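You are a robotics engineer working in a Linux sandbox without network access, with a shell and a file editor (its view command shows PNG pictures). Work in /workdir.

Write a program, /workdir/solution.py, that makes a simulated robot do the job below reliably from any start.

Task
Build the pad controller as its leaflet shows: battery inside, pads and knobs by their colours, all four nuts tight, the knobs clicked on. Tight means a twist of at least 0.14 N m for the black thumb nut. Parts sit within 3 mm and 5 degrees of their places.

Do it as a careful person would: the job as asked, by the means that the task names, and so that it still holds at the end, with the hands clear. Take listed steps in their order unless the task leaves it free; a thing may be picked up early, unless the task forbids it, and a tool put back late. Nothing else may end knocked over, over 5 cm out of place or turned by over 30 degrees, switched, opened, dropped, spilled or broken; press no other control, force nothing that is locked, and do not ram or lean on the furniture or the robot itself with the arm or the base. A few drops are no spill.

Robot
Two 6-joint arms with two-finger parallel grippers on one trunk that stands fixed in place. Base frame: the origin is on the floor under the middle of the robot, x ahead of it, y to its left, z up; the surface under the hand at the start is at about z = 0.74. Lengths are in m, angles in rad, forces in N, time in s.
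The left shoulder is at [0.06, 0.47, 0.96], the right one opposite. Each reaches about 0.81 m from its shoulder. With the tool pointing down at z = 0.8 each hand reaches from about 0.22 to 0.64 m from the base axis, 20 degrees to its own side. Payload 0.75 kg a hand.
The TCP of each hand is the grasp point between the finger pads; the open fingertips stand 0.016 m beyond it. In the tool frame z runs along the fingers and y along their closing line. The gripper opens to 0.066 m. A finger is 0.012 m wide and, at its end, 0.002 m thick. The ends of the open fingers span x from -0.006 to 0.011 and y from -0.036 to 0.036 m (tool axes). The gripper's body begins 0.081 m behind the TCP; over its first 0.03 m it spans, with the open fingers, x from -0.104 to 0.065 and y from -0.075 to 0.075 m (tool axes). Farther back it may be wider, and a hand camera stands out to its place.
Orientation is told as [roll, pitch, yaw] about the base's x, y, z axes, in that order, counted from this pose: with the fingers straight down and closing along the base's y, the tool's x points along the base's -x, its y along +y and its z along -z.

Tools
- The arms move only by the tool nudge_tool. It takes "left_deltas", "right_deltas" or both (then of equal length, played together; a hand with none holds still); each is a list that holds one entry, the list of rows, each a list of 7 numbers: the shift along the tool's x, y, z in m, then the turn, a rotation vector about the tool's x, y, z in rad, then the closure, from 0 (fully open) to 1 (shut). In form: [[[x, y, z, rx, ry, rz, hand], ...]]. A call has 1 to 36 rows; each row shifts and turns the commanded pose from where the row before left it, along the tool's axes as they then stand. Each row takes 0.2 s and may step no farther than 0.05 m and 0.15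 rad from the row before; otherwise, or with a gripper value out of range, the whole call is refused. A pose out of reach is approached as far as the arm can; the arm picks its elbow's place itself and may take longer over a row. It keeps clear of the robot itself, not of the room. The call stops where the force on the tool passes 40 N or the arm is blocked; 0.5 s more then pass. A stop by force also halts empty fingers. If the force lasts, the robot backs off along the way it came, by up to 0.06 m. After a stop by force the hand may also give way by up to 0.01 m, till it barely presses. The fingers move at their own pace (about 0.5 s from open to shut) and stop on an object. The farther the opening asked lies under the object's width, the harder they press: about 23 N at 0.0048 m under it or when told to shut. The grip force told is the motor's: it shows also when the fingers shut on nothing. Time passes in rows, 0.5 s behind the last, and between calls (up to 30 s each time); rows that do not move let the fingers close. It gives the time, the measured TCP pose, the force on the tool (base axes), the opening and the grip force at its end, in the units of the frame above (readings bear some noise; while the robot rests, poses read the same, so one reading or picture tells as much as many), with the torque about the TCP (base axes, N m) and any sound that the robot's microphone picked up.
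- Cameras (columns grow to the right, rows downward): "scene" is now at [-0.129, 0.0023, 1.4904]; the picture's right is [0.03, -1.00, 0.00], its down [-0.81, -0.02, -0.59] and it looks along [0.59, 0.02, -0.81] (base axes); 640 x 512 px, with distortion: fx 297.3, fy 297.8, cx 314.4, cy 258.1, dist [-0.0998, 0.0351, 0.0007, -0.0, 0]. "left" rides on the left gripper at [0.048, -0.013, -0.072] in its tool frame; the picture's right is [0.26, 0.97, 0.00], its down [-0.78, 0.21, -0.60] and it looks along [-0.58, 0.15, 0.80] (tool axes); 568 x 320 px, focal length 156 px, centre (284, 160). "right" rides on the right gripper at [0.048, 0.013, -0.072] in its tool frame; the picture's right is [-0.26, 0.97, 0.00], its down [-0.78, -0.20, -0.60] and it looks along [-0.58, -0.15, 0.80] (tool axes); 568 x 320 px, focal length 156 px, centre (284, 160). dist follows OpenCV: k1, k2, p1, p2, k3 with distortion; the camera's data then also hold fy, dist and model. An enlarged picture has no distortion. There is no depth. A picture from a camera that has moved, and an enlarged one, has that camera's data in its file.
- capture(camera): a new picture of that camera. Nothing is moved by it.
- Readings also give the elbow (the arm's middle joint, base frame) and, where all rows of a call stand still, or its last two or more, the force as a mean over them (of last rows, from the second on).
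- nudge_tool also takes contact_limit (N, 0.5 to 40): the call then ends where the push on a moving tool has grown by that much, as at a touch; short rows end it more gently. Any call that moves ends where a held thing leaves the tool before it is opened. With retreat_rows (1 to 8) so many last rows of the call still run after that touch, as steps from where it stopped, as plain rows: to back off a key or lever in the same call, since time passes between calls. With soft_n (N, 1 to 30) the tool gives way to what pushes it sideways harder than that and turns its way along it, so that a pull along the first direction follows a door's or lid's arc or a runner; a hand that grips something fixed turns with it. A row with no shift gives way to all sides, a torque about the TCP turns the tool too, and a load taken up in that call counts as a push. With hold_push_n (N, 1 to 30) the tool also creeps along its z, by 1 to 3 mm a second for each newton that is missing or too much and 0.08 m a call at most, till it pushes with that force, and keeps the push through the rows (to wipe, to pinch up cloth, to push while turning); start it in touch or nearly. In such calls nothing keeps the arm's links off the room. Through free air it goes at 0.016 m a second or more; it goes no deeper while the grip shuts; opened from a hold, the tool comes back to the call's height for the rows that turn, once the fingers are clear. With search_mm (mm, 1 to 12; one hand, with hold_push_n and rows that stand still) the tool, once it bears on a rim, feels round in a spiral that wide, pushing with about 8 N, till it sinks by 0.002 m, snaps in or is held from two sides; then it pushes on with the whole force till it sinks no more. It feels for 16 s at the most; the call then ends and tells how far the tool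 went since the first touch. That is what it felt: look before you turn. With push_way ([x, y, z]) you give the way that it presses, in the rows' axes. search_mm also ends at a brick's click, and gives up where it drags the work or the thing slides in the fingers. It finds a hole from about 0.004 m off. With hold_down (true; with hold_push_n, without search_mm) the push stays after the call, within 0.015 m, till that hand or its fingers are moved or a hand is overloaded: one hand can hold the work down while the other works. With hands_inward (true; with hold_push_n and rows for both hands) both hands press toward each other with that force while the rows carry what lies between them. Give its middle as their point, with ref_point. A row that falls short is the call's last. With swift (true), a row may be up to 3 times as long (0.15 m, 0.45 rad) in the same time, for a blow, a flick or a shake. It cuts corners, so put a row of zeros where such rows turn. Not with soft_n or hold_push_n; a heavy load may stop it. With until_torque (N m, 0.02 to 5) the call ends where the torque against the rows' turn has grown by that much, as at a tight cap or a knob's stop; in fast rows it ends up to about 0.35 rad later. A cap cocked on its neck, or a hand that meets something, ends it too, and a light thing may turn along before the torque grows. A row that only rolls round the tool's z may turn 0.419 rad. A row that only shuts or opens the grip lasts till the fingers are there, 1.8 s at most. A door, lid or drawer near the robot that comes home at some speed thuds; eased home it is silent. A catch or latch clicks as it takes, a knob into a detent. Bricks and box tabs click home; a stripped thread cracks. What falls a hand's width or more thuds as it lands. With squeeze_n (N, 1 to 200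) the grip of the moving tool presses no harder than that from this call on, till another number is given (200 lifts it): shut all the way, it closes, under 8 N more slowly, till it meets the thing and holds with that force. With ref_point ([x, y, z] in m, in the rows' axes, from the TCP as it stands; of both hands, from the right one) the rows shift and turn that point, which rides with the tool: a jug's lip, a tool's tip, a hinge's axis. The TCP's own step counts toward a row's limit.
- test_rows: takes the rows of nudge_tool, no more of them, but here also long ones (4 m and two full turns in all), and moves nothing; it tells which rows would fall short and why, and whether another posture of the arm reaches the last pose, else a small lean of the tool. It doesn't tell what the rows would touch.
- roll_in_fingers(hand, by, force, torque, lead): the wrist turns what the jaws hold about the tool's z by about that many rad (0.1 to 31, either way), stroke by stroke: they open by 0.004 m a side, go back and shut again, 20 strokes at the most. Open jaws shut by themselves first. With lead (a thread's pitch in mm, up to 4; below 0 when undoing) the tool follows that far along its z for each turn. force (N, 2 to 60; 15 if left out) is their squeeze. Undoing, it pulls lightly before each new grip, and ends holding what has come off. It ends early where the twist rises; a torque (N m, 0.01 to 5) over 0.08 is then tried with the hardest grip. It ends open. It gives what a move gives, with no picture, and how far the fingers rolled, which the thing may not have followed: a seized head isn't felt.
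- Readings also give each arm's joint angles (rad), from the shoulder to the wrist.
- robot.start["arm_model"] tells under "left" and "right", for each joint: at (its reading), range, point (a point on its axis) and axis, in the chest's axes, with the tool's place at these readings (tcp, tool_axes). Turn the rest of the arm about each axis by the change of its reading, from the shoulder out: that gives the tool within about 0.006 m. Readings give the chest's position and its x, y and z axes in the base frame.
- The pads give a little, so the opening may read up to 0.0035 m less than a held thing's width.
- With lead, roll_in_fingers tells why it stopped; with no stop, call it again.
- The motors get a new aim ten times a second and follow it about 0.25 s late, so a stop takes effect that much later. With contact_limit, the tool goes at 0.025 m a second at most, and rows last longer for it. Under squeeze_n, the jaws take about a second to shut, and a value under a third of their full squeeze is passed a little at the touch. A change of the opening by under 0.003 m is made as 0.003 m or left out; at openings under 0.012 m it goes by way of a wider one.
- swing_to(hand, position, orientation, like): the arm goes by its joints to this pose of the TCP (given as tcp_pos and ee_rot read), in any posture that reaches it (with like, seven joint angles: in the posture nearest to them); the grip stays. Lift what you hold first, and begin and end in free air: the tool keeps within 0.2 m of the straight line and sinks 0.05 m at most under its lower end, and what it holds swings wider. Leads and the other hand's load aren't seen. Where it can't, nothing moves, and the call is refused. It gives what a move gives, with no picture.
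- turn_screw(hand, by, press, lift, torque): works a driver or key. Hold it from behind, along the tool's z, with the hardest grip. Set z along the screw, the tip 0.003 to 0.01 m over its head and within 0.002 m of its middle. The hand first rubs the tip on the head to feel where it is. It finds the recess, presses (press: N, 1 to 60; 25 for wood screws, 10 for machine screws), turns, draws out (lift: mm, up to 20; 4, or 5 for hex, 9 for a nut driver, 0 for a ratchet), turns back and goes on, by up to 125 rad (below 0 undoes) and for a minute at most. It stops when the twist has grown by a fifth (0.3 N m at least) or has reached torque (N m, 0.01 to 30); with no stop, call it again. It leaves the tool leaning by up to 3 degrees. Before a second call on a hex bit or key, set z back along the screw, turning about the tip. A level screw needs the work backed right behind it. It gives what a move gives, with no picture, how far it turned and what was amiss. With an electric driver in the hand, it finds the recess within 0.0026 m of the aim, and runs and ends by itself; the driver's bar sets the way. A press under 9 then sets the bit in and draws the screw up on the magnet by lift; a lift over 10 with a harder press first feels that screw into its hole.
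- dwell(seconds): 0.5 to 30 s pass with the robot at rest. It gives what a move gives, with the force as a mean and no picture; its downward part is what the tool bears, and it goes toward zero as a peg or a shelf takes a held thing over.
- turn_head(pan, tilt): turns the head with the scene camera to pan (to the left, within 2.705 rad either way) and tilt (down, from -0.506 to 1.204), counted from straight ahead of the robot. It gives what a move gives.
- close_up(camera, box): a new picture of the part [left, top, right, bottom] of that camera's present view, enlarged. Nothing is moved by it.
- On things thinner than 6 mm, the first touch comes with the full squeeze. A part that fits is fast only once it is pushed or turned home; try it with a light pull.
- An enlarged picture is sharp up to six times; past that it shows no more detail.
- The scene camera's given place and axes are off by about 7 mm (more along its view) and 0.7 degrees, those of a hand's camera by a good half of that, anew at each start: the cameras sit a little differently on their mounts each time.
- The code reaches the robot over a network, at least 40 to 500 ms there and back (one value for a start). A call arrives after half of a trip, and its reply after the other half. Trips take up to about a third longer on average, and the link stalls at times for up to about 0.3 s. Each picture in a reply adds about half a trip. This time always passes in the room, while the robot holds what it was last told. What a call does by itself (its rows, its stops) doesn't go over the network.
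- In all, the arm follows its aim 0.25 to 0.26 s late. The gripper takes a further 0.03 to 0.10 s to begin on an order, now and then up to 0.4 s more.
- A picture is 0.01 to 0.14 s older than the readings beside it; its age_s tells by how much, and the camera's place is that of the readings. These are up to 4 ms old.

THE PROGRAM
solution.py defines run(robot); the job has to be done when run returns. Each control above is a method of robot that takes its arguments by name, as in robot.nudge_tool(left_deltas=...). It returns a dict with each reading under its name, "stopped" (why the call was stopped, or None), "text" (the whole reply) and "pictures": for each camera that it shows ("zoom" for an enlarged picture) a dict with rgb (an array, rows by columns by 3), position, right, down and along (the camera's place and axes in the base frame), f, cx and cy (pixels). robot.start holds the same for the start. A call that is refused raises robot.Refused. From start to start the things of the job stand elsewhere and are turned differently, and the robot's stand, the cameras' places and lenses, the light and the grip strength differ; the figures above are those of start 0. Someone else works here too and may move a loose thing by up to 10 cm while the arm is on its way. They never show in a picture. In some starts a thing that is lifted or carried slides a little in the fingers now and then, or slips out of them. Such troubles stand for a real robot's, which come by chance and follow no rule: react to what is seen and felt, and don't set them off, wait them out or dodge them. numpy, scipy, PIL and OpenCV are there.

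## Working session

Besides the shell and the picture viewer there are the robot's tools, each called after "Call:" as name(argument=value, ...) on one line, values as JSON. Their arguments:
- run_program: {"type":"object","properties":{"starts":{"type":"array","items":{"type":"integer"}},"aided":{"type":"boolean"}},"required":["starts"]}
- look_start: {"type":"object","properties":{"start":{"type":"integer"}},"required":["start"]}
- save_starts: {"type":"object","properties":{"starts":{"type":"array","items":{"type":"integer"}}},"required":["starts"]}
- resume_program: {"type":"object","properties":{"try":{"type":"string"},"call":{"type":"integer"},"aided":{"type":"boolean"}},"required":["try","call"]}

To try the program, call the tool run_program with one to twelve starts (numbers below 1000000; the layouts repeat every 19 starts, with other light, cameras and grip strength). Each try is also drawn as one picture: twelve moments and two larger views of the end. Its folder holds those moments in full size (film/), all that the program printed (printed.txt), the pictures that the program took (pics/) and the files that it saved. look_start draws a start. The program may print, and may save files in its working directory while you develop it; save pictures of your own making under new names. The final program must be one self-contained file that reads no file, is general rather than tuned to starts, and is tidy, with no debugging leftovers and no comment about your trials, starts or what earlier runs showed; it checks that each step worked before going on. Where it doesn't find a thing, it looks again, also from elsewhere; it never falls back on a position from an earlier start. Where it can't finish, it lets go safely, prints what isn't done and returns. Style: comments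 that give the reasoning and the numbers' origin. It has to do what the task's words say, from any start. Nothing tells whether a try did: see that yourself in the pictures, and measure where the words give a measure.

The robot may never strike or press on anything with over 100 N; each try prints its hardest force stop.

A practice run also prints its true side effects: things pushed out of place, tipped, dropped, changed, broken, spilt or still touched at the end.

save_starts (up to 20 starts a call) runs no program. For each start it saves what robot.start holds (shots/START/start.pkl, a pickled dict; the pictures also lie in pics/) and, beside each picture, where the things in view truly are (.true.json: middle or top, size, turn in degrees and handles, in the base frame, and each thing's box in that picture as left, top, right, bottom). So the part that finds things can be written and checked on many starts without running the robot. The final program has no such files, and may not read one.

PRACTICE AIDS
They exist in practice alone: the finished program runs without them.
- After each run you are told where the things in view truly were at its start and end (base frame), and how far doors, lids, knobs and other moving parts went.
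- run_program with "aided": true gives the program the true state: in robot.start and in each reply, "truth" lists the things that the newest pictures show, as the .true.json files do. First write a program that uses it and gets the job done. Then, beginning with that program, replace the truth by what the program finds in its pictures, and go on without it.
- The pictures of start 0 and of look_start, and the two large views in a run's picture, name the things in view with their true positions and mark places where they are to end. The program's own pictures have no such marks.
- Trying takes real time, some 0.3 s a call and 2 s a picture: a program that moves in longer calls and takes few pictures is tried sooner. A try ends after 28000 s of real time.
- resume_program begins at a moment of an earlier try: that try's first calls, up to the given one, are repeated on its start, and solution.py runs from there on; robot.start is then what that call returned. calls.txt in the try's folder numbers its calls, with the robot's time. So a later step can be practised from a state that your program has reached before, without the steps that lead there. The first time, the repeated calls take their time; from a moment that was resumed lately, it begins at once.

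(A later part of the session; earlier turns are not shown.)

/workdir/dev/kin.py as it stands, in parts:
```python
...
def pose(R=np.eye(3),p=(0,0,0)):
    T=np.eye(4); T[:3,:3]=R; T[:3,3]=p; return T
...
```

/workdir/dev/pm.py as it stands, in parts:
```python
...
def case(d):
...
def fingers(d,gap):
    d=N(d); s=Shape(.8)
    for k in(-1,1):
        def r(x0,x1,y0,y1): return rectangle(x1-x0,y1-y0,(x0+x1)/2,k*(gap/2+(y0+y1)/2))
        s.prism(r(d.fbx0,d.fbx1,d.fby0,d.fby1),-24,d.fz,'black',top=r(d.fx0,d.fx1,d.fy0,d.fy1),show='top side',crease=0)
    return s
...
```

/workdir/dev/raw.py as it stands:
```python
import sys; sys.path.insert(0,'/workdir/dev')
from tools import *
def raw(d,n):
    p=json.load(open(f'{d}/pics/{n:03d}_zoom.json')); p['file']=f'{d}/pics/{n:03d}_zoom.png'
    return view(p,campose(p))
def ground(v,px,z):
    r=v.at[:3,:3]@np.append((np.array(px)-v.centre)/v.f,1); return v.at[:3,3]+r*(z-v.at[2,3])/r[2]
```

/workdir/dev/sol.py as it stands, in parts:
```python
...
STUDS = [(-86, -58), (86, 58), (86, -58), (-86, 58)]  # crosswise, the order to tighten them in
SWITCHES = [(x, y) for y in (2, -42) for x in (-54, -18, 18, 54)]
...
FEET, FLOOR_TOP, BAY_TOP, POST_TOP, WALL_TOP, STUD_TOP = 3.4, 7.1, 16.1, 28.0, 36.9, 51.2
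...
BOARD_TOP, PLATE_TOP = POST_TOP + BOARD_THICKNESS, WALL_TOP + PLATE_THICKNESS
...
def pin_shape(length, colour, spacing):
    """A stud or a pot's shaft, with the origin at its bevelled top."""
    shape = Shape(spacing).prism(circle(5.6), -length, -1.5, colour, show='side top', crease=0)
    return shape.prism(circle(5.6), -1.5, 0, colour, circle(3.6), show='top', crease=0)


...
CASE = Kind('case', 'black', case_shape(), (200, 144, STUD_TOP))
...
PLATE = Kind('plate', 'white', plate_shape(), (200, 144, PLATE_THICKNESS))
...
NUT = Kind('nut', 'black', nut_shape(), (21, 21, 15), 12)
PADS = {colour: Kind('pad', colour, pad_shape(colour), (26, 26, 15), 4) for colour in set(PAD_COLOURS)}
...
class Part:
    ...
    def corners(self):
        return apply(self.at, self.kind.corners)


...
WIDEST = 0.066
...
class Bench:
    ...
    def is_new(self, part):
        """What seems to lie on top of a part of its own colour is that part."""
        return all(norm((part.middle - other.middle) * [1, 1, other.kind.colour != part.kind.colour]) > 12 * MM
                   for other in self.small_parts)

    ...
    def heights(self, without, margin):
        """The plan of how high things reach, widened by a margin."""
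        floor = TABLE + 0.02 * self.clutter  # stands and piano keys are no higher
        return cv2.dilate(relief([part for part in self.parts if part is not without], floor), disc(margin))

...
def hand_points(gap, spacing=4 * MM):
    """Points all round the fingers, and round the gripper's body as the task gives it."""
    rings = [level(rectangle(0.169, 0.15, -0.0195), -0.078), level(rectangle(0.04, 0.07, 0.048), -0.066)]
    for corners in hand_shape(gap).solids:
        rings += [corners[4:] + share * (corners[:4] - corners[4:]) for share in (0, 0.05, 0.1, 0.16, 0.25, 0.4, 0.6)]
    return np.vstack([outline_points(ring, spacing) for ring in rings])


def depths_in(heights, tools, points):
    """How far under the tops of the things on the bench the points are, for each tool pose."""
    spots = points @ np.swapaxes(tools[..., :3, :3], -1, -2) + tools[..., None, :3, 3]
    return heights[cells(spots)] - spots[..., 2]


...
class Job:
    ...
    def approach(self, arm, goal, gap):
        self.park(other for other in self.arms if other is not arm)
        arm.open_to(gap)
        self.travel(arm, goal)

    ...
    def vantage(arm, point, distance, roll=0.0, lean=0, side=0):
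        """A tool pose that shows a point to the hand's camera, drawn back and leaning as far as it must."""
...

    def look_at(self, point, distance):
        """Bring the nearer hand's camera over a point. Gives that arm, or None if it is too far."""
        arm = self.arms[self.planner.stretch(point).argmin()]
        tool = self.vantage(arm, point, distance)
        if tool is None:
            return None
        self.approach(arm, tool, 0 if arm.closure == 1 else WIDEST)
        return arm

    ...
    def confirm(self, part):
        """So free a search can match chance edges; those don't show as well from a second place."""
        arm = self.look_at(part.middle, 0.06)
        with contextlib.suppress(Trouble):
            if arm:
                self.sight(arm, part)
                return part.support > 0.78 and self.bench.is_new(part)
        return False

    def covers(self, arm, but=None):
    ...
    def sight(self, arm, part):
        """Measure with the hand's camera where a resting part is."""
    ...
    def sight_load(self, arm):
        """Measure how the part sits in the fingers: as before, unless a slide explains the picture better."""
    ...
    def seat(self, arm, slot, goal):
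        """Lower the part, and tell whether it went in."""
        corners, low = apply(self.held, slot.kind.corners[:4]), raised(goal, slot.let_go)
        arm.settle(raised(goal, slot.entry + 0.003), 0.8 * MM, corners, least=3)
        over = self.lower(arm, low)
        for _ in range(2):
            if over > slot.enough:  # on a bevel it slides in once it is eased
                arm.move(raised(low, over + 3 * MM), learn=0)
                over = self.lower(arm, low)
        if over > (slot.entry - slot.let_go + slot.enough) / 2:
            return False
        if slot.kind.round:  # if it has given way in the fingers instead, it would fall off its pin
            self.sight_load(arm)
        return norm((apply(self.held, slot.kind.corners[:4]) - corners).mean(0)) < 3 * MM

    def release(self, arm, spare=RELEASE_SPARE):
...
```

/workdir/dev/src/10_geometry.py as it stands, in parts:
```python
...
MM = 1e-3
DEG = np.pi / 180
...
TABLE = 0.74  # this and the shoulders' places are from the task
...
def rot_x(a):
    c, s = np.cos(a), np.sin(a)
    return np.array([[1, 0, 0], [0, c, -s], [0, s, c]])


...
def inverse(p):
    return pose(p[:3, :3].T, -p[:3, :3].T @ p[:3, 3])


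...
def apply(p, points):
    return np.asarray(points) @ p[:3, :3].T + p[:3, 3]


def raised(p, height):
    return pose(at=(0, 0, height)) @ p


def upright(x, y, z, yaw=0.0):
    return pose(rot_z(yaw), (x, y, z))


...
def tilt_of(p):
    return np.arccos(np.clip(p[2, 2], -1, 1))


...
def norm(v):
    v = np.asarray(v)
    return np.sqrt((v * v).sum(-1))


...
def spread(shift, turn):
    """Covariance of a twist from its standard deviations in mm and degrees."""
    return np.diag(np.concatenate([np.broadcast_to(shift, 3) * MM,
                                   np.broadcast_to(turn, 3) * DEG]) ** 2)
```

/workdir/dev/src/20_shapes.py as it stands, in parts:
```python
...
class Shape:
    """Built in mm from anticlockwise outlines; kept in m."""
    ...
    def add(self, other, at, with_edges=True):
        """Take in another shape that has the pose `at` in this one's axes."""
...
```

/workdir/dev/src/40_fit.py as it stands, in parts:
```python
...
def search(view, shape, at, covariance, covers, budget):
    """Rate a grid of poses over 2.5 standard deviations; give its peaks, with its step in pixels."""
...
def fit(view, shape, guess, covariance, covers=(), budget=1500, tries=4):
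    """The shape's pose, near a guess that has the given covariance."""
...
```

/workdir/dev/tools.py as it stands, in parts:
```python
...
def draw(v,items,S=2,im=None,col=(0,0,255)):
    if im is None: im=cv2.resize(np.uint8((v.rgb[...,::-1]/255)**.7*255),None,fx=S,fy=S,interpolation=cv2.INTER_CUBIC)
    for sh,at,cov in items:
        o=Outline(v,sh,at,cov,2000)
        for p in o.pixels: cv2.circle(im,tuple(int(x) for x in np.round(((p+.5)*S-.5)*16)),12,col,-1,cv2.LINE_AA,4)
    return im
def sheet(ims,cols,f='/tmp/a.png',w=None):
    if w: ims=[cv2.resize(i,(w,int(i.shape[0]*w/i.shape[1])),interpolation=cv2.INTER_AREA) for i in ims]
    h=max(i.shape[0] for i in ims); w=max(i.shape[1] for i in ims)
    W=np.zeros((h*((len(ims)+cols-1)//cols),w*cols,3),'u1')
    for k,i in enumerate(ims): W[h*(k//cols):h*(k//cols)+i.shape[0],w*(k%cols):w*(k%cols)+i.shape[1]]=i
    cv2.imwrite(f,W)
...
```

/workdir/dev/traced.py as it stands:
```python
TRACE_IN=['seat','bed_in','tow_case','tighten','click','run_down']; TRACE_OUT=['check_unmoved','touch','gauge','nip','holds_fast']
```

View /tmp/a.png

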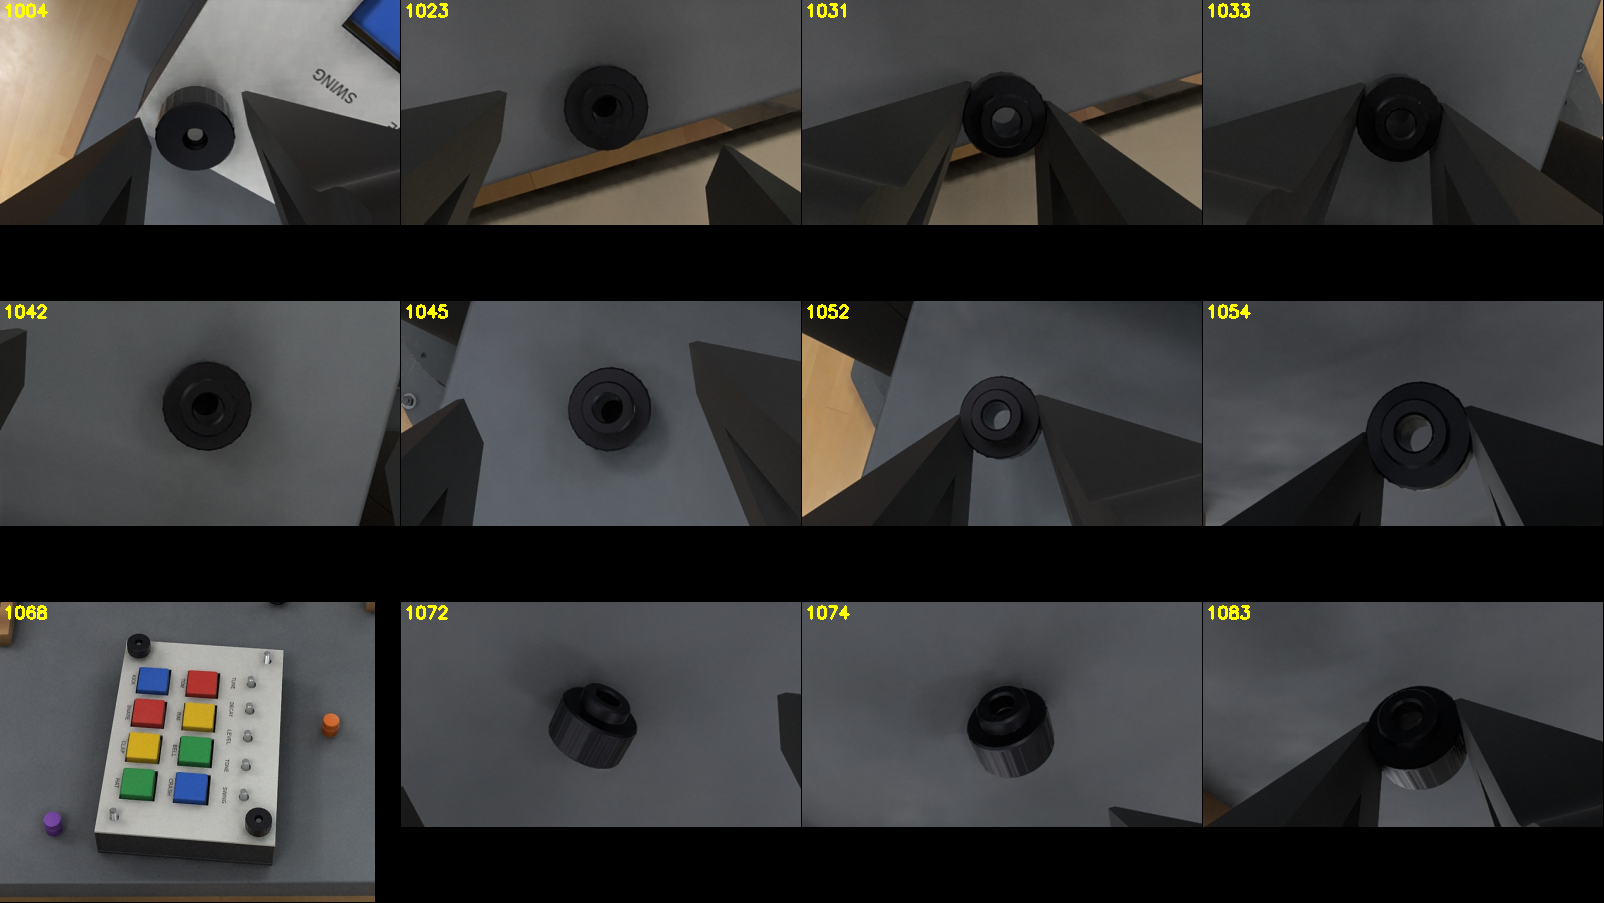

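```bash
cd /workdir && python dev/pics.py 045_start221 list 780 1100 | tr '|' '\n' | tail -42 | tr '\n' ' ' | sed 's/  */ /g' | cut -c1-1200
```

```text
 681@848 402,-1,121 686@855 403,1,168 687@856 403,1,168 689@860 H 690@860 H 691@862 H 692@863 H 693@864 H 694@864 H 696@866 381,94,134 703@877 379,93,113 705@879 415,10,157 706@880 415,10,157 719@896 414,10,137 724@905 415,9,181 725@906 415,9,181 727@908 481,4,187 728@908 481,4,188 739@924 479,2,144 740@924 479,2,144 753@940 478,2,142 754@941 478,2,142 765@951 479,2,140 766@952 479,2,140 775@960 482,-0,144 776@961 482,-0,144 791@975 482,2,136 792@983 482,2,136 804@1001 483,-1,144 805@1002 483,-1,144 830@1025 494,71,137 831@1028 494,71,137 849@1050 484,-173,137 858@1063 485,-175,116 860@1064 324,-50,162 861@1065 324,-50,162 871@1078 324,-50,140 876@1086 325,-48,183 877@1087 325,-48,183 879@1091 320,-34,184 880@1091 320,-33,184 889@1100 324,-33,140 
```

```bash
cd /workdir && python dev/pics.py 045_start221 list 780 1080 | tr '|' '\n' | grep -c H;  python dev/pics.py 045_start221 list 700 860 | sed 's/ | / /g' | cut -c1-1000
```

```text
12
575@732 352,3,180 576@733 353,3,180 578@739 297,319,136 585@744 292,320,115 588@746 329,41,152 589@747 329,41,152 605@772 332,43,174 606@773 332,43,174 608@775 H 609@776 H 610@777 H 611@778 H 612@778 H 613@783 H 615@783 377,38,169 617@785 530,-243,139 624@792 533,-241,125 627@794 376,40,156 628@795 376,40,156 646@817 378,40,183 648@819 H 649@820 H 650@820 H 651@822 H 652@823 H 654@825 368,-188,116 661@831 368,-191,96 663@833 400,-0,142 664@834 400,-0,142 681@848 402,-1,121 686@855 403,1,168 687@856 403,1,168
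```

```bash
cd /workdir; python dev/pics.py 045_start221 3 530 663 664 681 686 705 706 719 724 871
```

```text
(no output)
```

View /tmp/a.png

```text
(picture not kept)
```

```bash
cd /workdir && cat > /tmp/t.py <<'E'
import sys; sys.path.insert(0,'/workdir/dev')
from raw import *
S=Shape(2.5).add(CASE.shape,pose(),False); S.add(PLATE.shape,pose(at=(0,0,WALL_TOP*MM)),True)
for xy in SWITCHES: S.add(PADS['red'].shape,pose(at=np.array([*xy,BOARD_TOP])*MM),False)
pin=pin_shape(12.3,'white',.6)
ims=[]
def go(d,case,stud,wide,ns,px,w):
    v=raw(d,wide); f=fit(v,S,case,spread([8,8,8],3),(),30000,12); f=fit(v,S,f.at,spread(1.5,.7)); case=f.at; print(d[-3:],'case',round(f.support,2),case[:3,3]*1e3, tilt_of(case)/DEG)
    home=case@pose(at=np.array([*stud,PLATE_TOP])*MM)
    for n,p in zip(ns,px):
        v=raw(d,n); best=None
        for h in (8,14,20,26):
            c=ground(v,np.array(p)*v.size[0]/w,home[2,3]+(h+15)*MM); g=pose(case[:3,:3],c-case[:3,2]*15*MM)
            f=fit(v,NUT.shape,g,spread([2,2,3],[4,4,0]),(),6000)
            if best is None or f.support>best.support: best=f
        cov=[(NUT.shape,best.at,3*MM)]
        c=fit(v,S,case,spread(1.5,.2),cov,4000)
        rel=inverse(c.at@pose(at=np.array([*stud,PLATE_TOP])*MM))@best.at
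        print('  ',n,'nut s%.2f'%best.support,'case s%.2f L%.0f'%(c.support,c.length*1e3),(c.at-case)[:3,3]*1e3,'nut rel',rel[:3,3]*1e3,'axis',rel[:2,2]/DEG, 'cam tilt %.0f'%(tilt_of(v.at@pose(rot_x(np.pi)))/DEG))
        ims.append(draw(v,[(NUT.shape,best.at,()),(S,c.at,cov),(pin,c.at@pose(at=np.array([*stud,STUD_TOP])*MM),cov)],2))
d='/workdir/keep/045_start221'
st=max(STUDS,key=lambda s:(upright(0,0,0,173*DEG)@np.r_[s,0,1])[:2]@[1,1])
go(d,upright(.370,-.007,TABLE,173*DEG),st,663,(664,681),((280,212),(280,212)),530)
d='/workdir/keep/045_start232'
st=max(STUDS,key=lambda s:(upright(0,0,0,92*DEG)@np.r_[s,0,1])[:2]@[1,1])
go(d,upright(.410,-.006,TABLE,92*DEG),st,1025,(1026,1044),((212,174),(212,176)),400)
sheet(ims,2,w=800)
E
python /tmp/t.py
```

```text
221 case 0.79 [362.74   4.14 744.43] 2.5456857659529746
   664 nut s0.96 case s0.88 L114 [-0.42 -0.49  0.43] nut rel [ 2.25 -0.4  25.59] axis [-0.53 -0.79] cam tilt 58
   681 nut s0.93 case s0.89 L121 [ 2.11  0.72 -2.09] nut rel [2.36 2.78 7.89] axis [-0.24 -1.26] cam tilt 58
232 case 0.78 [412.2   -9.38 743.16] 2.275269883847002
   1026 nut s0.96 case s0.86 L98 [-0.46 -0.63  0.42] nut rel [ 0.54 -1.39 21.07] axis [ 0.41 -0.7 ] cam tilt 70
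   1044 nut s0.92 case s0.86 L99 [ 0.02 -0.54  0.46] nut rel [ 3.67 -2.98 11.45] axis [-0.32  0.03] cam tilt 71
```

View /tmp/a.png

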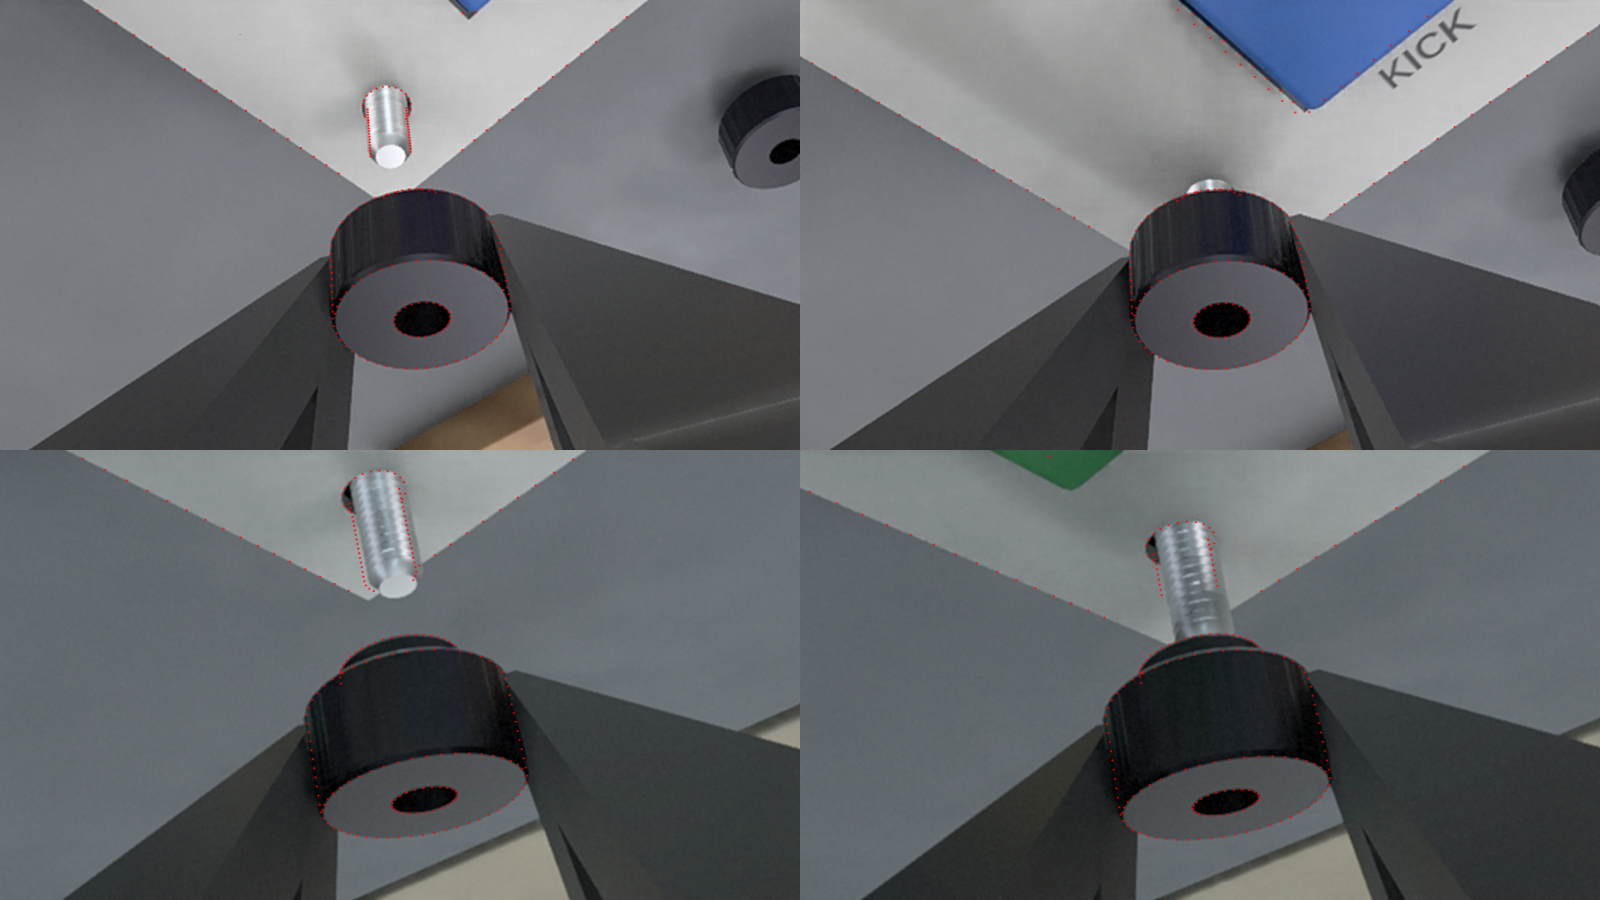

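```bash
cd /workdir && cat > /tmp/overs.py <<'E'
import glob,re,collections,numpy as np
R=collections.defaultdict(list)
for f in sorted(glob.glob('runs/0[34]*_start*/trace.txt')):
    cur=None
    for l in open(f):
        m=re.search(r'> seat (\w+) slot ([a-z ]+) \[.*t([\d.]+)\)',l)
        if m:
            cur=dict(f=f[5:-10],call=l.split()[0],kind=m.group(2).split()[-1],lean=float(m.group(3)),overs=[],end='-'); R[cur['kind']].append(cur); continue
        if cur is None: continue
        m=re.search(r' lower .* = (-?[\d.]+) F',l)
        if m and cur['end']=='-': cur['overs'].append(float(m.group(1)))
        if 'is_seated' in l and cur['end']=='-': cur['end']='ok' if '= True' in l else 'askew'
        if 'TROUBLE' in l and cur['end']=='-': cur['end']=l.split('TROUBLE')[1].strip()[:40]
        if '> pick' in l or '> set_down' in l or '> touch' in l: cur=None
for k in('nut','knob'):
    for lo,hi in((0,5),(5,15),(15,25),(25,45)):
        c=[x for x in R[k] if lo<=x['lean']<hi and x['overs']]
        ok=np.array([x['overs'][-1] for x in c if x['end']=='ok'])
        if len(ok): print(k,lo,len(c),'ok',len(ok),np.percentile(ok,[0,10,50,90,97,100]).round(1),'multi',sum(len(x['overs'])>1 for x in c))
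    for x in R[k]:
        if x['end']!='ok' or x['overs'][-1]>2.6 and k=='nut': print('   ',x['f'],x['call'],x['lean'],x['overs'],x['end'])
E
python /tmp/overs.py | cut -c1-150 | head -70
```

```text
    030_start51 586 0.4 [0.12] askew
    030_start51 746 0.0 [0.42] askew
    030_start51 909 0.0 [-0.06] askew
    030_start51 1056 0.4 [6.36, 0.29] askew
    030_start59 618 0.4 [-0.95] askew
    030_start59 753 0.5 [-1.35] askew
    030_start59 937 0.2 [0.11] askew
    030_start59 1067 0.4 [-0.18] askew
    030_start62 613 0.3 [-0.51] askew
    030_start62 746 0.5 [5.34, 5.37, 4.52] -
    030_start62 763 0.5 [5.93, -0.24] askew
    030_start62 931 0.6 [5.73, 6.02, 5.81] -
    030_start62 949 0.7 [6.13, 6.24, 6.03] -
    030_start62 967 0.6 [5.99, 5.69, -0.08] askew
    030_start62 1115 0.4 [-0.24] askew
    030_start63 520 0.3 [-0.45] askew
    030_start63 659 0.3 [5.96, 5.66, 5.66] -
    030_start63 676 0.3 [6.03, 5.99, 6.01] -
    030_start63 694 0.3 [0.01] askew
    030_start63 864 0.3 [4.57, 4.66, -1.49] askew
    030_start63 1033 0.3 [6.24, 6.04, 6.03] -
    030_start63 1052 0.3 [6.15, -0.17] askew
    030_start64 665 0.4 [0.12] askew
    030_start64 818 1.2 [-0.26] askew
    030_start64 992 0.3 [-0.79] askew
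    030_start64 1139 0.4 [0.59] askew
    030_start65 633 0.9 [0.71] askew
    030_start65 780 0.3 [6.41, 6.0, 6.18] -
    030_start65 798 0.4 [0.17] askew
    030_start65 967 0.2 [-0.12] askew
    030_start65 1116 0.4 [6.82, 6.93, 6.78] -
    030_start65 1133 0.4 [0.44] askew
    030_start66 601 0.5 [5.4, 5.07, -0.92] askew
    030_start66 743 1.7 [8.72, -0.46] askew
    030_start66 912 0.2 [-0.61] askew
    030_start66 1059 0.2 [5.95, 5.82, 5.52] -
    030_start66 1079 0.2 [5.65, 6.15, 6.15] -
    030_start66 1100 0.3 [5.87, 5.9, 5.66] -
    030_start66 1117 0.4 [-0.22] askew
    030_start69 629 0.3 [-0.43] askew
    030_start69 764 0.4 [-0.36] askew
    030_start69 893 0.1 [0.25] askew
    030_start69 1025 1.0 [5.88, -0.19] askew
    030_start71 580 0.4 [-0.28] askew
    030_start71 716 1.6 [0.04] askew
    030_start71 861 0.4 [-0.42] askew
    030_start71 1009 0.4 [-0.1] askew
    030_start75 602 0.2 [-1.12] askew
    030_start75 745 0.3 [8.55, 2.9, 3.13] -
    030_start75 764 1.4 [0.07] askew
    030_start75 903 0.1 [0.11] askew
    030_start75 1063 0.3 [6.04, 0.01] askew
    030_start79 747 0.5 [4.78, -0.71] askew
    030_start79 887 0.1 [-0.45] askew
    030_start79 1031 0.9 [5.57, 5.36, 5.27] -
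    030_start79 1050 1.0 [-0.77] askew
    030_start79 1202 0.1 [-0.72] askew
    030_start80 654 0.5 [0.37] askew
    030_start80 809 0.3 [0.18] askew
    030_start80 1011 0.1 [-0.18] askew
    030_start80 1174 0.3 [5.79, 0.05] askew
    033_start100 649 0.6 [-0.06] askew
    033_start100 782 1.1 [5.73, -0.19] askew
    033_start100 949 0.2 [-0.66] askew
    033_start100 1099 0.2 [-0.19] askew
    033_start102 622 0.8 [4.51, 5.1, 4.9] -
    033_start102 640 0.8 [-1.04] askew
    033_start102 800 0.6 [0.28] askew
    033_start102 964 0.1 [-1.65] askew
    033_start102 1102 0.3 [5.25, 5.74, 5.35] -Exception ignored on flushing sys.stdout:
BrokenPipeError: [Errno 32] Broken pipe
```

```bash
cd /workdir && grep -h -m1 "is_seated.*nut" runs/030_start51/trace.txt runs/042_start135/trace.txt | cut -c1-170; sed -i "s/'ok' if '= True' in l else 'askew'/'askew' if '= False' in l else 'ok'/; s/if x\['end'\]!='ok' or x\['overs'\]\[-1\]>2.6 and k=='nut'/if x['overs'] and (x['end'] not in ('ok','-') or (x['end']=='ok')==(x['overs'][-1]>(2.3 if k=='nut' else 4.4)) and (x['end']=='ok' or x['overs'][-1]<5))/" /tmp/overs.py && python /tmp/overs.py | cut -c1-150 | head -50
```

```text
 601    716   is_seated right nut(396.5 -64.0 45.2 y-60.3 t0.1) (396.4 -63.7 45.1 y-60.4 t0.3) = True (396.5 -63.8 46.4 y-60.4 t0.3) true-est [ -0.5 -11.2  -1.9] y1.0 t0 
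 612    966   is_seated right nut(414.0 -113.9 44.6 y-59.6 t0.3) (414.4 -114.4 45.2 y-59.7 t0.1) = True (413.6 -114.1 44.3 y-59.7 t0.3) true-est [-5.6  3.1  0.2] y133.0 t
nut 0 174 ok 141 [-1.6 -0.8 -0.1  0.4  0.7  1.1] multi 62
nut 15 33 ok 28 [-2.  -0.9 -0.3  0.7  1.2  1.9] multi 14
nut 25 11 ok 4 [-0.5 -0.5 -0.2  0.1  0.1  0.2] multi 9
knob 0 209 ok 176 [-4.4 -1.9 -1.3 -0.5 -0.   5.4] multi 84
knob 15 46 ok 40 [-2.5 -1.5 -1.  -0.5 -0.2 -0.1] multi 17
    033_start108 1316 0.5 [5.45, 5.38, 5.39] ok
```

```bash
cd /workdir && cat >> /tmp/overs.py <<'E'
print()
for k in('nut','knob','pad','battery','board','plate'):
    for lo,hi in((0,5),(5,15),(15,25),(25,45)):
        c=[x for x in R[k] if lo<=x['lean']<hi and x['overs']]
        if not c: continue
        bad=np.array([x['overs'][-1] for x in c if x['end']=='-']); ok=np.array([x['overs'][-1] for x in c if x['end']=='ok'])
        print(k,lo,'ok',len(ok),np.sort(ok)[-3:].round(1),'blocked',len(bad),np.sort(bad)[:6].round(1),'first-lower ok %d'%sum(len(x['overs'])==1 and x['end']=='ok' for x in c))
E
python /tmp/overs.py | tail -n +8 | cut -c1-150; sed -n 1,26p dev/src/75_planning.py; sed -n 78,175p dev/src/75_planning.py
```

```text
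nut 0 ok 141 [1.  1.  1.1] blocked 33 [3.1 4.5 4.9 5.3 5.4 5.5] first-lower ok 112
nut 15 ok 28 [0.8 1.  1.9] blocked 5 [5.7 6.5 6.8 7.1 7.6] first-lower ok 19
nut 25 ok 4 [-0.4 -0.1  0.2] blocked 7 [5.3 5.4 5.7 5.8 5.8 6. ] first-lower ok 2
knob 0 ok 176 [0.2 0.4 5.4] blocked 33 [5.6 5.8 6.1 6.1 6.2 6.3] first-lower ok 125
knob 15 ok 40 [-0.4 -0.2 -0.1] blocked 6 [ 6.6  6.9  7.2  7.3  7.4 11.1] first-lower ok 29
pad 0 ok 122 [2.7 3.3 3.7] blocked 6 [5.2 5.7 6.  6.2 6.3 6.4] first-lower ok 106
pad 5 ok 188 [3.4 3.5 3.6] blocked 1 [5.7] first-lower ok 159
pad 15 ok 92 [3.  3.2 3.7] blocked 1 [5.3] first-lower ok 86
pad 25 ok 37 [2.4 2.5 2.8] blocked 0 [] first-lower ok 32
battery 0 ok 25 [2.3 2.8 3.5] blocked 6 [ 6.6  7.4  9.7 11.8 12.8 13.6] first-lower ok 18
battery 5 ok 36 [2.9 4.6 5.7] blocked 44 [6.3 6.4 6.5 6.6 7.2 7.3] first-lower ok 23
battery 15 ok 3 [0.2 0.5 1. ] blocked 0 [] first-lower ok 2
board 0 ok 12 [1.1 1.2 1.9] blocked 0 [] first-lower ok 11
board 5 ok 27 [1.1 1.3 2. ] blocked 2 [22.8 22.9] first-lower ok 27
board 15 ok 7 [0.6 0.6 0.8] blocked 1 [23.4] first-lower ok 4
board 25 ok 8 [0.6 1.  1.1] blocked 0 [] first-lower ok 8
plate 0 ok 26 [3.4 3.4 3.6] blocked 12 [4.7 4.7 5.  5.1 5.1 5.2] first-lower ok 19
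plate 5 ok 24 [2.4 2.5 4.2] blocked 2 [4.6 5.5] first-lower ok 17
plate 15 ok 3 [1.4 1.5 2.4] blocked 0 [] first-lower ok 3
plate 25 ok 2 [-1.2  2.2] blocked 0 [] first-lower ok 1


# ---------------------------------------------------------------------------------------------
# Planning. Pointing straight down, the hands don't reach the case where it stands, and they share
# only a small patch of the bench. So the case is first brought nearer, hands may lean, and a part
# that one hand can't take all the way is set down where the other can.
# ---------------------------------------------------------------------------------------------

UPRIGHT_REACH, LEANING_REACH = 0.586, 0.668  # from a shoulder, with the elbow still bent
PICK_SPARE, RELEASE_SPARE = 4.5 * MM, 2.2 * MM  # between each open finger and the part
LEANS = np.array([0, 10, -10, 20, -20, 28, -28, 36, -36]) * DEG
STEEPEST = 39 * DEG  # leaning any more, the gripper's body would touch the bench
SHADOW = pose(at=(0.03, 0, 0))  # so far behind the case, head and hands can't get at a part


class Grip:
    """A way to hold a part: the fingertips meet at `spot` (mm) and lean about their closing line."""

    def __init__(self, spot, yaw, lean, width, cost):
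        pinch = TIP - [0, 0, 4 * MM]
        self.tool = pose(rot_z(yaw * DEG) @ rot_y(lean) @ DOWNWARD, np.array(spot) * MM) @ pose(at=-pinch)
        self.tool[2, 3] += (4 * np.cos(lean) + 5 * abs(np.sin(lean)) - 4) * MM  # the tips' corners go no lower
        self.lean, self.width = lean, width * MM
        self.cost = cost + (lean / (30 * DEG)) ** 2


class Move:
    """One hand takes a part, whose pose counts as `start`, and puts it at `goal`."""

    def __init__(self, cost, arm, grip, start, goal):
        self.cost, self.arm, self.grip, self.start, self.goal = cost, arm, grip, start, goal


class Planner:
    def __init__(self, bench, arms):
        self.bench, self.arms = bench, arms

    @staticmethod
    def strain(arm, kind, grips, at, heights=None, spare=0.0):
        """The cost of holding a part at `at`, by (..., variant, grip); infinite where it can't be."""
        tools = (at[..., None, :, :] @ kind.variants)[..., None, :, :] @ np.array([grip.tool for grip in grips])
        room = np.minimum(arm.room(tools), arm.room(raised(tools, 0.045)) + 0.03)
        steep = tools[..., 2, 2] < -np.cos(STEEPEST)
        cost = np.where((room > 0) & steep, ramp(room, 0.3, 0) ** 2 + [grip.cost / 2 for grip in grips], np.inf)
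        if kind is CASE:  # from some 0.93 of its full load on, the shoulder can't lift the case as well
            cost += 6 * ramp(arm.load(arm.joints_for(tools))[..., 1], 0.85, 0.94) ** 2
        if heights is not None:
            for k, grip in enumerate(grips):
                depths = depths_in(heights, tools[:, k], hand_points(grip.width + 2 * spare)) / MM
                # A fingertip that grazes a wall is as deep as a hand on top of it, but with fewer points.
                clash = np.minimum(depths.max(-1), 15) + 0.3 * (depths > 5).sum(-1)
                cost[:, k] += np.where(clash > 0, 3 + clash, 0)
            # The camera should be on the side where there is more of a large thing to see.
            cost -= 2 * dot(tools[..., :3, 0], at[:3, 3] - tools[..., :3, 3]) * kind.large
        return cost, tools

    def ends(self, arm, part, grips, goal, into_case):
        heights = self.bench.heights(None if part.kind is CASE else part, 1.5 * MM)  # the case's studs are in the way
        first, first_tools = self.strain(arm, part.kind, grips, part.at, heights, PICK_SPARE)
        if not into_case:  # a place on the bench isn't measured closely, and one for a large part is yet to be cleared
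            heights = None if part.kind.large else self.bench.heights(part, 6 * MM)
        last, last_tools = self.strain(arm, part.kind, grips, goal, None if part.kind is PLATE else heights,
                                       RELEASE_SPARE if into_case else PICK_SPARE)
        if into_case:
            last += 0.5 - 5 * dot(last_tools[..., :3, 0], self.bench.case.at[:3, 3] - goal[:3, 3])
            if part.kind.round:  # these have least play, and an upright hand is the more exact
                last += [0.5 * (grip.lean != 0) for grip in grips]
        return first, last, arm.joints_for(first_tools)[..., 5], arm.joints_for(last_tools)[..., 5]

    def direct(self, part, goal, into_case):
        """The best way to take a part to its goal in one go, or None."""
        grips, moves = grips_of(part.kind), []
        for arm in self.arms:
            first, last, first_roll, last_roll = self.ends(arm, part, grips, goal, into_case)
            cost = first[:, None] + last + 0.05 * np.abs(first_roll[:, None] - last_roll)
            i, j, k = np.unravel_index(cost.argmin(), cost.shape)
            variants = part.kind.variants
            moves.append(Move(cost[i, j, k], arm, grips[k], part.at @ variants[i], goal @ variants[j]))
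        best = min(moves, key=lambda move: move.cost)
        return best if np.isfinite(best.cost) else None

    def crowding(self, *places):
        """How many small parts are in the way of a large one at any of the places, for arrays of these."""
        places = np.array(np.broadcast_arrays(*places))
        return sum((in_the_way(places, part).any(0) for part in self.bench.loose if not part.kind.large),
                   np.zeros(places.shape[1:-2]))

    def free_poses(self, part, reserved=()):
        """Poses on the bench at which the part has room, and how much more room than it needs.

        Small parts don't count against a large one. Nothing is put where the case would hide it.
        """
        free = np.uint8(self.bench.ground)
        for other in self.bench.loose:
            if other is not part and (other.kind.large or not part.kind.large):
                paint(free, other.corners, 0)
        for at in [*reserved] + [self.bench.case.at, SHADOW @ self.bench.case.at] * (part.kind is not CASE):
            paint(free, framed(apply(at, CASE.corners), 0.008 * (not part.kind.large)), 0)
        clearance = cv2.distanceTransform(free, cv2.DIST_L2, 3) * CELL
        step = 0.025 if part.kind.large else 0.02
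        poses = np.array([upright(x, y, TABLE, yaw)
                          for x in np.arange(0.3, 0.62, step)  # nearer, the trunk is in the way
                          for y in np.arange(-0.54, 0.54, step)
                          for yaw in np.arange(0, 360 / part.kind.turns, 30) * DEG])
        spare = clearance[cells(footprints(poses, part.kind))].min(-1) - (0.006 if part.kind.large else 0.014)
        return poses[spare > 0], spare[spare > 0]

    def by_way_of(self, part, goal, into_case, reserved=()):
        """The best move to a free place from which one more move gets the part to its goal."""
        poses, spare = self.free_poses(part, reserved)
        grips = grips_of(part.kind)
        there, onward = np.full((2, len(poses)), np.inf)
        for arm in self.arms:
            first, last = (cost.min(0) for cost in self.ends(arm, part, grips, goal, into_case)[:2])
            for k in np.flatnonzero(np.isfinite(np.minimum(first, last))):
                cost = self.strain(arm, part.kind, grips[k:k + 1], poses)[0].min((1, 2), initial=np.inf)
                there, onward = np.minimum(there, first[k] + cost), np.minimum(onward, cost + last[k])
        way = norm(poses[:, :3, 3] - part.at[:3, 3]) + norm(poses[:, :3, 3] - goal[:3, 3])
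        extra = way + 0.7 * ramp(spare, 0.022, 0)
        if part.kind.large:
            extra += self.crowding(poses, goal, SHADOW @ goal) - self.crowding(goal, SHADOW @ goal)
        cost, best = there + onward + extra, None
        for k in np.argsort(cost)[:40]:
            if cost[k] + 1 >= (best.cost if best else np.inf):
```

```bash
cd /workdir && cat dev/build.py; cat dev/exp/drops.py | head -70; awk '$1>=985 && $1<=1003' runs/045_start232/calls.txt | tr '\n' ';'
```

```text
"""build.py: dev/sol.py only.  build.py dev [stop=N] [resume=statefile] [exp=file]: traced solution.py.  build.py final"""
import glob,sys,os
src=''.join(open(f).read() for f in sorted(glob.glob('/workdir/dev/src/*.py')))
open('/workdir/dev/sol.py','w').write(src)
o=dict(a.split('=') for a in sys.argv[2:])
tail=f"\nSTOP_AT={o.get('stop',99)}\nRESUME={o.get('resume') and os.path.abspath(o['resume'])!r}\n"+open('/workdir/dev/traced.py').read()+open('/workdir/dev/tail.py').read()+(open(o['exp']).read() if 'exp' in o else '')
head="import os\nos.environ['OPENBLAS_NUM_THREADS']='1'\n"
open('/workdir/dev/soldev.py','w').write(head+src+tail)
if len(sys.argv)>1: open('/workdir/solution.py','w').write(src if sys.argv[1]=='final' else head+src+tail)
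compile(src+tail,'s','exec')

# ---- experiment: open the hand at a random moment of some carries, to exercise the recovery
import zlib
_rng=np.random.default_rng(zlib.crc32(os.path.basename(os.getcwd()).encode()))
_CHANCE=dict(case=0.25,board=0.4,plate=0.4,battery=0.3,pad=0.15,nut=0.2,knob=0.2); _count=collections.Counter()
_travel=Job.travel
def _dropping(job,arm,goal):
    part=job.load
    if not part or _count[part.kind.name]>=(1 if part.kind.large else 2) or _rng.random()>_CHANCE[part.kind.name]: return _travel(job,arm,goal)
    _count[part.kind.name]+=1
    def follow(path,learn=1.0):
        del arm.follow
        k=_rng.integers(1,len(path)); rows=[]; wide=float(np.clip(1-(arm.gap+0.012)/WIDEST,0,1))
        for i,q in enumerate(path[:k+2]):
            arm.lean,arm.aim=np.clip(0.7*arm.lean+(q-arm.aim)/0.0008,-1,1),q
            rows+=[[*r,1.0 if i<k else wide] for r in arm.rows_to_aim()]
        for a in range(0,len(rows),36):
            r=arm.read(arm.robot.nudge_tool(**{f'{arm.side}_deltas':[rows[a:a+36]]}))
            if r['stopped']: arm.aim,arm.lean,arm.command=arm.joints,np.zeros(6),arm.forward(arm.joints); break
        _log('DROP',part.kind,f'{k}/{len(path)}',_p(arm.tool@job.held))
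        arm.send([[0]*6]); raise Trouble('dropped on purpose')
    arm.follow=follow
    return _travel(job,arm,goal)
Job.travel=_dropping
_tighten=Job.tighten
Job.tighten=lambda job,slot:_tighten(job,slot) if slot is job.bench.slots[11] else None
985 1350.9 s close_up;986 1352.0 s nudge_tool;987 1354.5 s nudge_tool;988 1356.1 s nudge_tool;989 1357.2 s nudge_tool;990 1357.5 s close_up;991 1357.9 s close_up;992 1363.1 s nudge_tool;993 1363.3 s close_up;994 1363.7 s close_up;995 1364.1 s close_up;996 1364.7 s close_up;997 1366.4 s close_up;998 1367.0 s close_up;999 1372.5 s nudge_tool;1000 1372.9 s close_up;1001 1379.5 s nudge_tool;1002 1379.8 s close_up;1003 1385.2 s nudge_tool;
```

```bash
cd /workdir && cat > /tmp/e.py <<'E'
import sys; sys.path.insert(0,'dev'); from ed import *
sub('80_job',
("""        if over > (slot.entry - slot.let_go + slot.enough) / 2:
            return False
        if slot.kind.round:  # if it has given way in the fingers instead, it would fall off its pin
            self.sight_load(arm)
        return norm((apply(self.held, slot.kind.corners[:4]) - corners).mean(0)) < 3 * MM
""","""        if not slot.kind.round:
            return over < (slot.entry - slot.let_go + slot.enough) / 2
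        # From its pin's tip it would fall off: it must be right down, and not by giving way in the fingers.
        self.sight_load(arm)
        return over < slot.enough and norm((apply(self.held, slot.kind.corners[:4]) - corners).mean(0)) < 3 * MM
"""),
("""    def look_at(self, point, distance):
""","""    def look_at(self, point, distance, side=0):
"""),
("""        tool = self.vantage(arm, point, distance)
        if tool is None:
            return None
        self.approach(arm, tool, 0 if arm.closure == 1 else WIDEST)
""","""        tool = self.vantage(arm, point, distance, side=side)
        if tool is None:
            return None
        depth = depths_in(self.bench.heights(self.load, 0.009), tool, hand_points(WIDEST, 0.012)).max()
        self.approach(arm, raised(tool, max(0, depth + 0.008)), 0 if arm.closure == 1 else WIDEST)
"""),
("""        arm = self.look_at(part.middle, 0.06)
        with contextlib.suppress(Trouble):
            if arm:
                self.sight(arm, part)
                return part.support > 0.78 and self.bench.is_new(part)
        return False
""","""        fair = 0
        for side in (0, 20, -20):  # from straight above, a black part shows little
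            arm = self.look_at(part.middle, 0.06, side)
            with contextlib.suppress(Trouble):
                if arm:
                    self.sight(arm, part)
                    fair += 1
            if not fair or not self.bench.is_new(part):
                return False
            if not part.lost and (part.support > 0.78 or fair == 3):
                return True
        return False
"""))
E
python /tmp/e.py && python dev/build.py && cat dev/tail.py | head -60; grep -n "def sight(\|Job\b" dev/traced.py | head
```

```text
# ======================= development only: tracing and resuming =======================
import pickle, time, os, sys, traceback, io
cv2.setNumThreads(1)
np.set_printoptions(precision=1, suppress=True, linewidth=220)
class _Dev: n=0; pic=0; depth=0; truth=None; t=0
_D=_Dev()
def _log(*a):
    print(f'{_D.n:4d} {_D.t:6.0f}','  '*_D.depth+' '.join(str(x) for x in a),file=_D.txt,flush=True)
def _p(T): return f'({T[0,3]*1e3:.1f} {T[1,3]*1e3:.1f} {T[2,3]*1e3-740:.1f} y{yaw_of(T if T[2,2]>0 else T[:3,:3]@DOWNWARD)/DEG:.1f} t{min(tilt_of(T),np.pi-tilt_of(T))/DEG:.1f})'
def _s(x):
    if isinstance(x,np.ndarray): return _p(x) if x.shape==(4,4) else f'arr{x.shape}'
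    if isinstance(x,Part): return f'{_kn(x.kind)}{_p(x.at)}'
    if isinstance(x,Arm): return x.side
    if isinstance(x,Slot): return f'slot {x.kind} {x.at[:2,3]*1e3}'
    if isinstance(x,Fit): return f'fit{_p(x.at)} s{x.support:.2f}'
    if isinstance(x,Move): return f'move {x.arm.side} c{x.cost:.1f} lean{x.grip.lean/DEG:.0f} at{apply(x.grip.tool,TIP)*1e3} gy{yaw_of(x.grip.tool[:3,:3]@DOWNWARD)/DEG:.0f} ->{_p(x.goal)}'
    if isinstance(x,(float,np.floating)): return f'{x*1e3:.2f}'
    if isinstance(x,tuple): return ' '.join(map(_s,x))
    if isinstance(x,(Kind,bool,np.bool_,str,int)) or x is None: return str(x)
    return '.'
class _Rec:
    def __init__(s,robot): s._r=robot; s.start=robot.start; s.Refused=robot.Refused; s._f=open('log.pkl','wb')
    def __getattr__(s,name):
        f=getattr(s._r,name)
        def g(**kw):
            t=time.time(); _D.n+=1
            r=f(**kw); _D.t=r.get('time',_D.t)
            q={k:v for k,v in r.items() if k!='pictures'}
            q['pictures']={c:{k:v for k,v in p.items() if k!='rgb'} for c,p in r.get('pictures',{}).items()}
            if q['pictures']: _D.pic+=1; _D.truth=r.get('truth'); _D.cam=kw.get('camera')
            pickle.dump((_D.n,name,kw,q,time.time()-t),s._f); s._f.flush()
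            odd={k:v for k,v in q.items() if k not in _D.keys and k!='truth' and 'allow a turn' not in k and 'mean' not in k and not k.startswith('stop')}
            if r.get('stopped') or (odd and not q['pictures']): _log('!!',name,r.get('stopped'),odd)
            return r
        return g
def _trace(cls,name,extra=None,enter=False):
    if not hasattr(cls,name): return
    f=getattr(cls,name)
    def g(self,*a,**k):
        args=' '.join(_s(x) for x in a)
        if enter: _log('>',name,args); _D.depth+=1
        n=_D.n; c=time.process_time()
        try: r=f(self,*a,**k)
        except Trouble as t:
            if not hasattr(t,'told'): t.told=1; _log('TROUBLE',name,t)
            raise
        finally: _D.depth-=enter
        c=time.process_time()-c
        if not enter or extra: _log(name,'' if enter else args,'=',_s(r),extra(self,*a) if extra else '',f'[{_D.n-n} calls]' if _D.n-n>1 else '',f'[{c:.1f} cpu]' if c>1 else '')
        return r
    setattr(cls,name,g)
def _true(part):
    if not _D.truth: return ''
    c=[t for t in _D.truth if t['name'].endswith(part.kind.name) and norm(t['centre']-part.middle)<0.05]
    if not c: return ''
    t=min(c,key=lambda t:norm(t['centre']-part.middle)); return f"true-est {(t['centre']-part.middle)*1e3} y{t['yaw']} t{t['tilt']}"
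def _held(s,a,*r):
    h=s.held; return f'held tip-in-part {apply(inverse(h),TIP)*1e3} up-in-tool {np.arcsin(h[:2,2])/DEG} gap {a.gap*1e3:.1f} {_true(s.load)}' if s.load else ''
```

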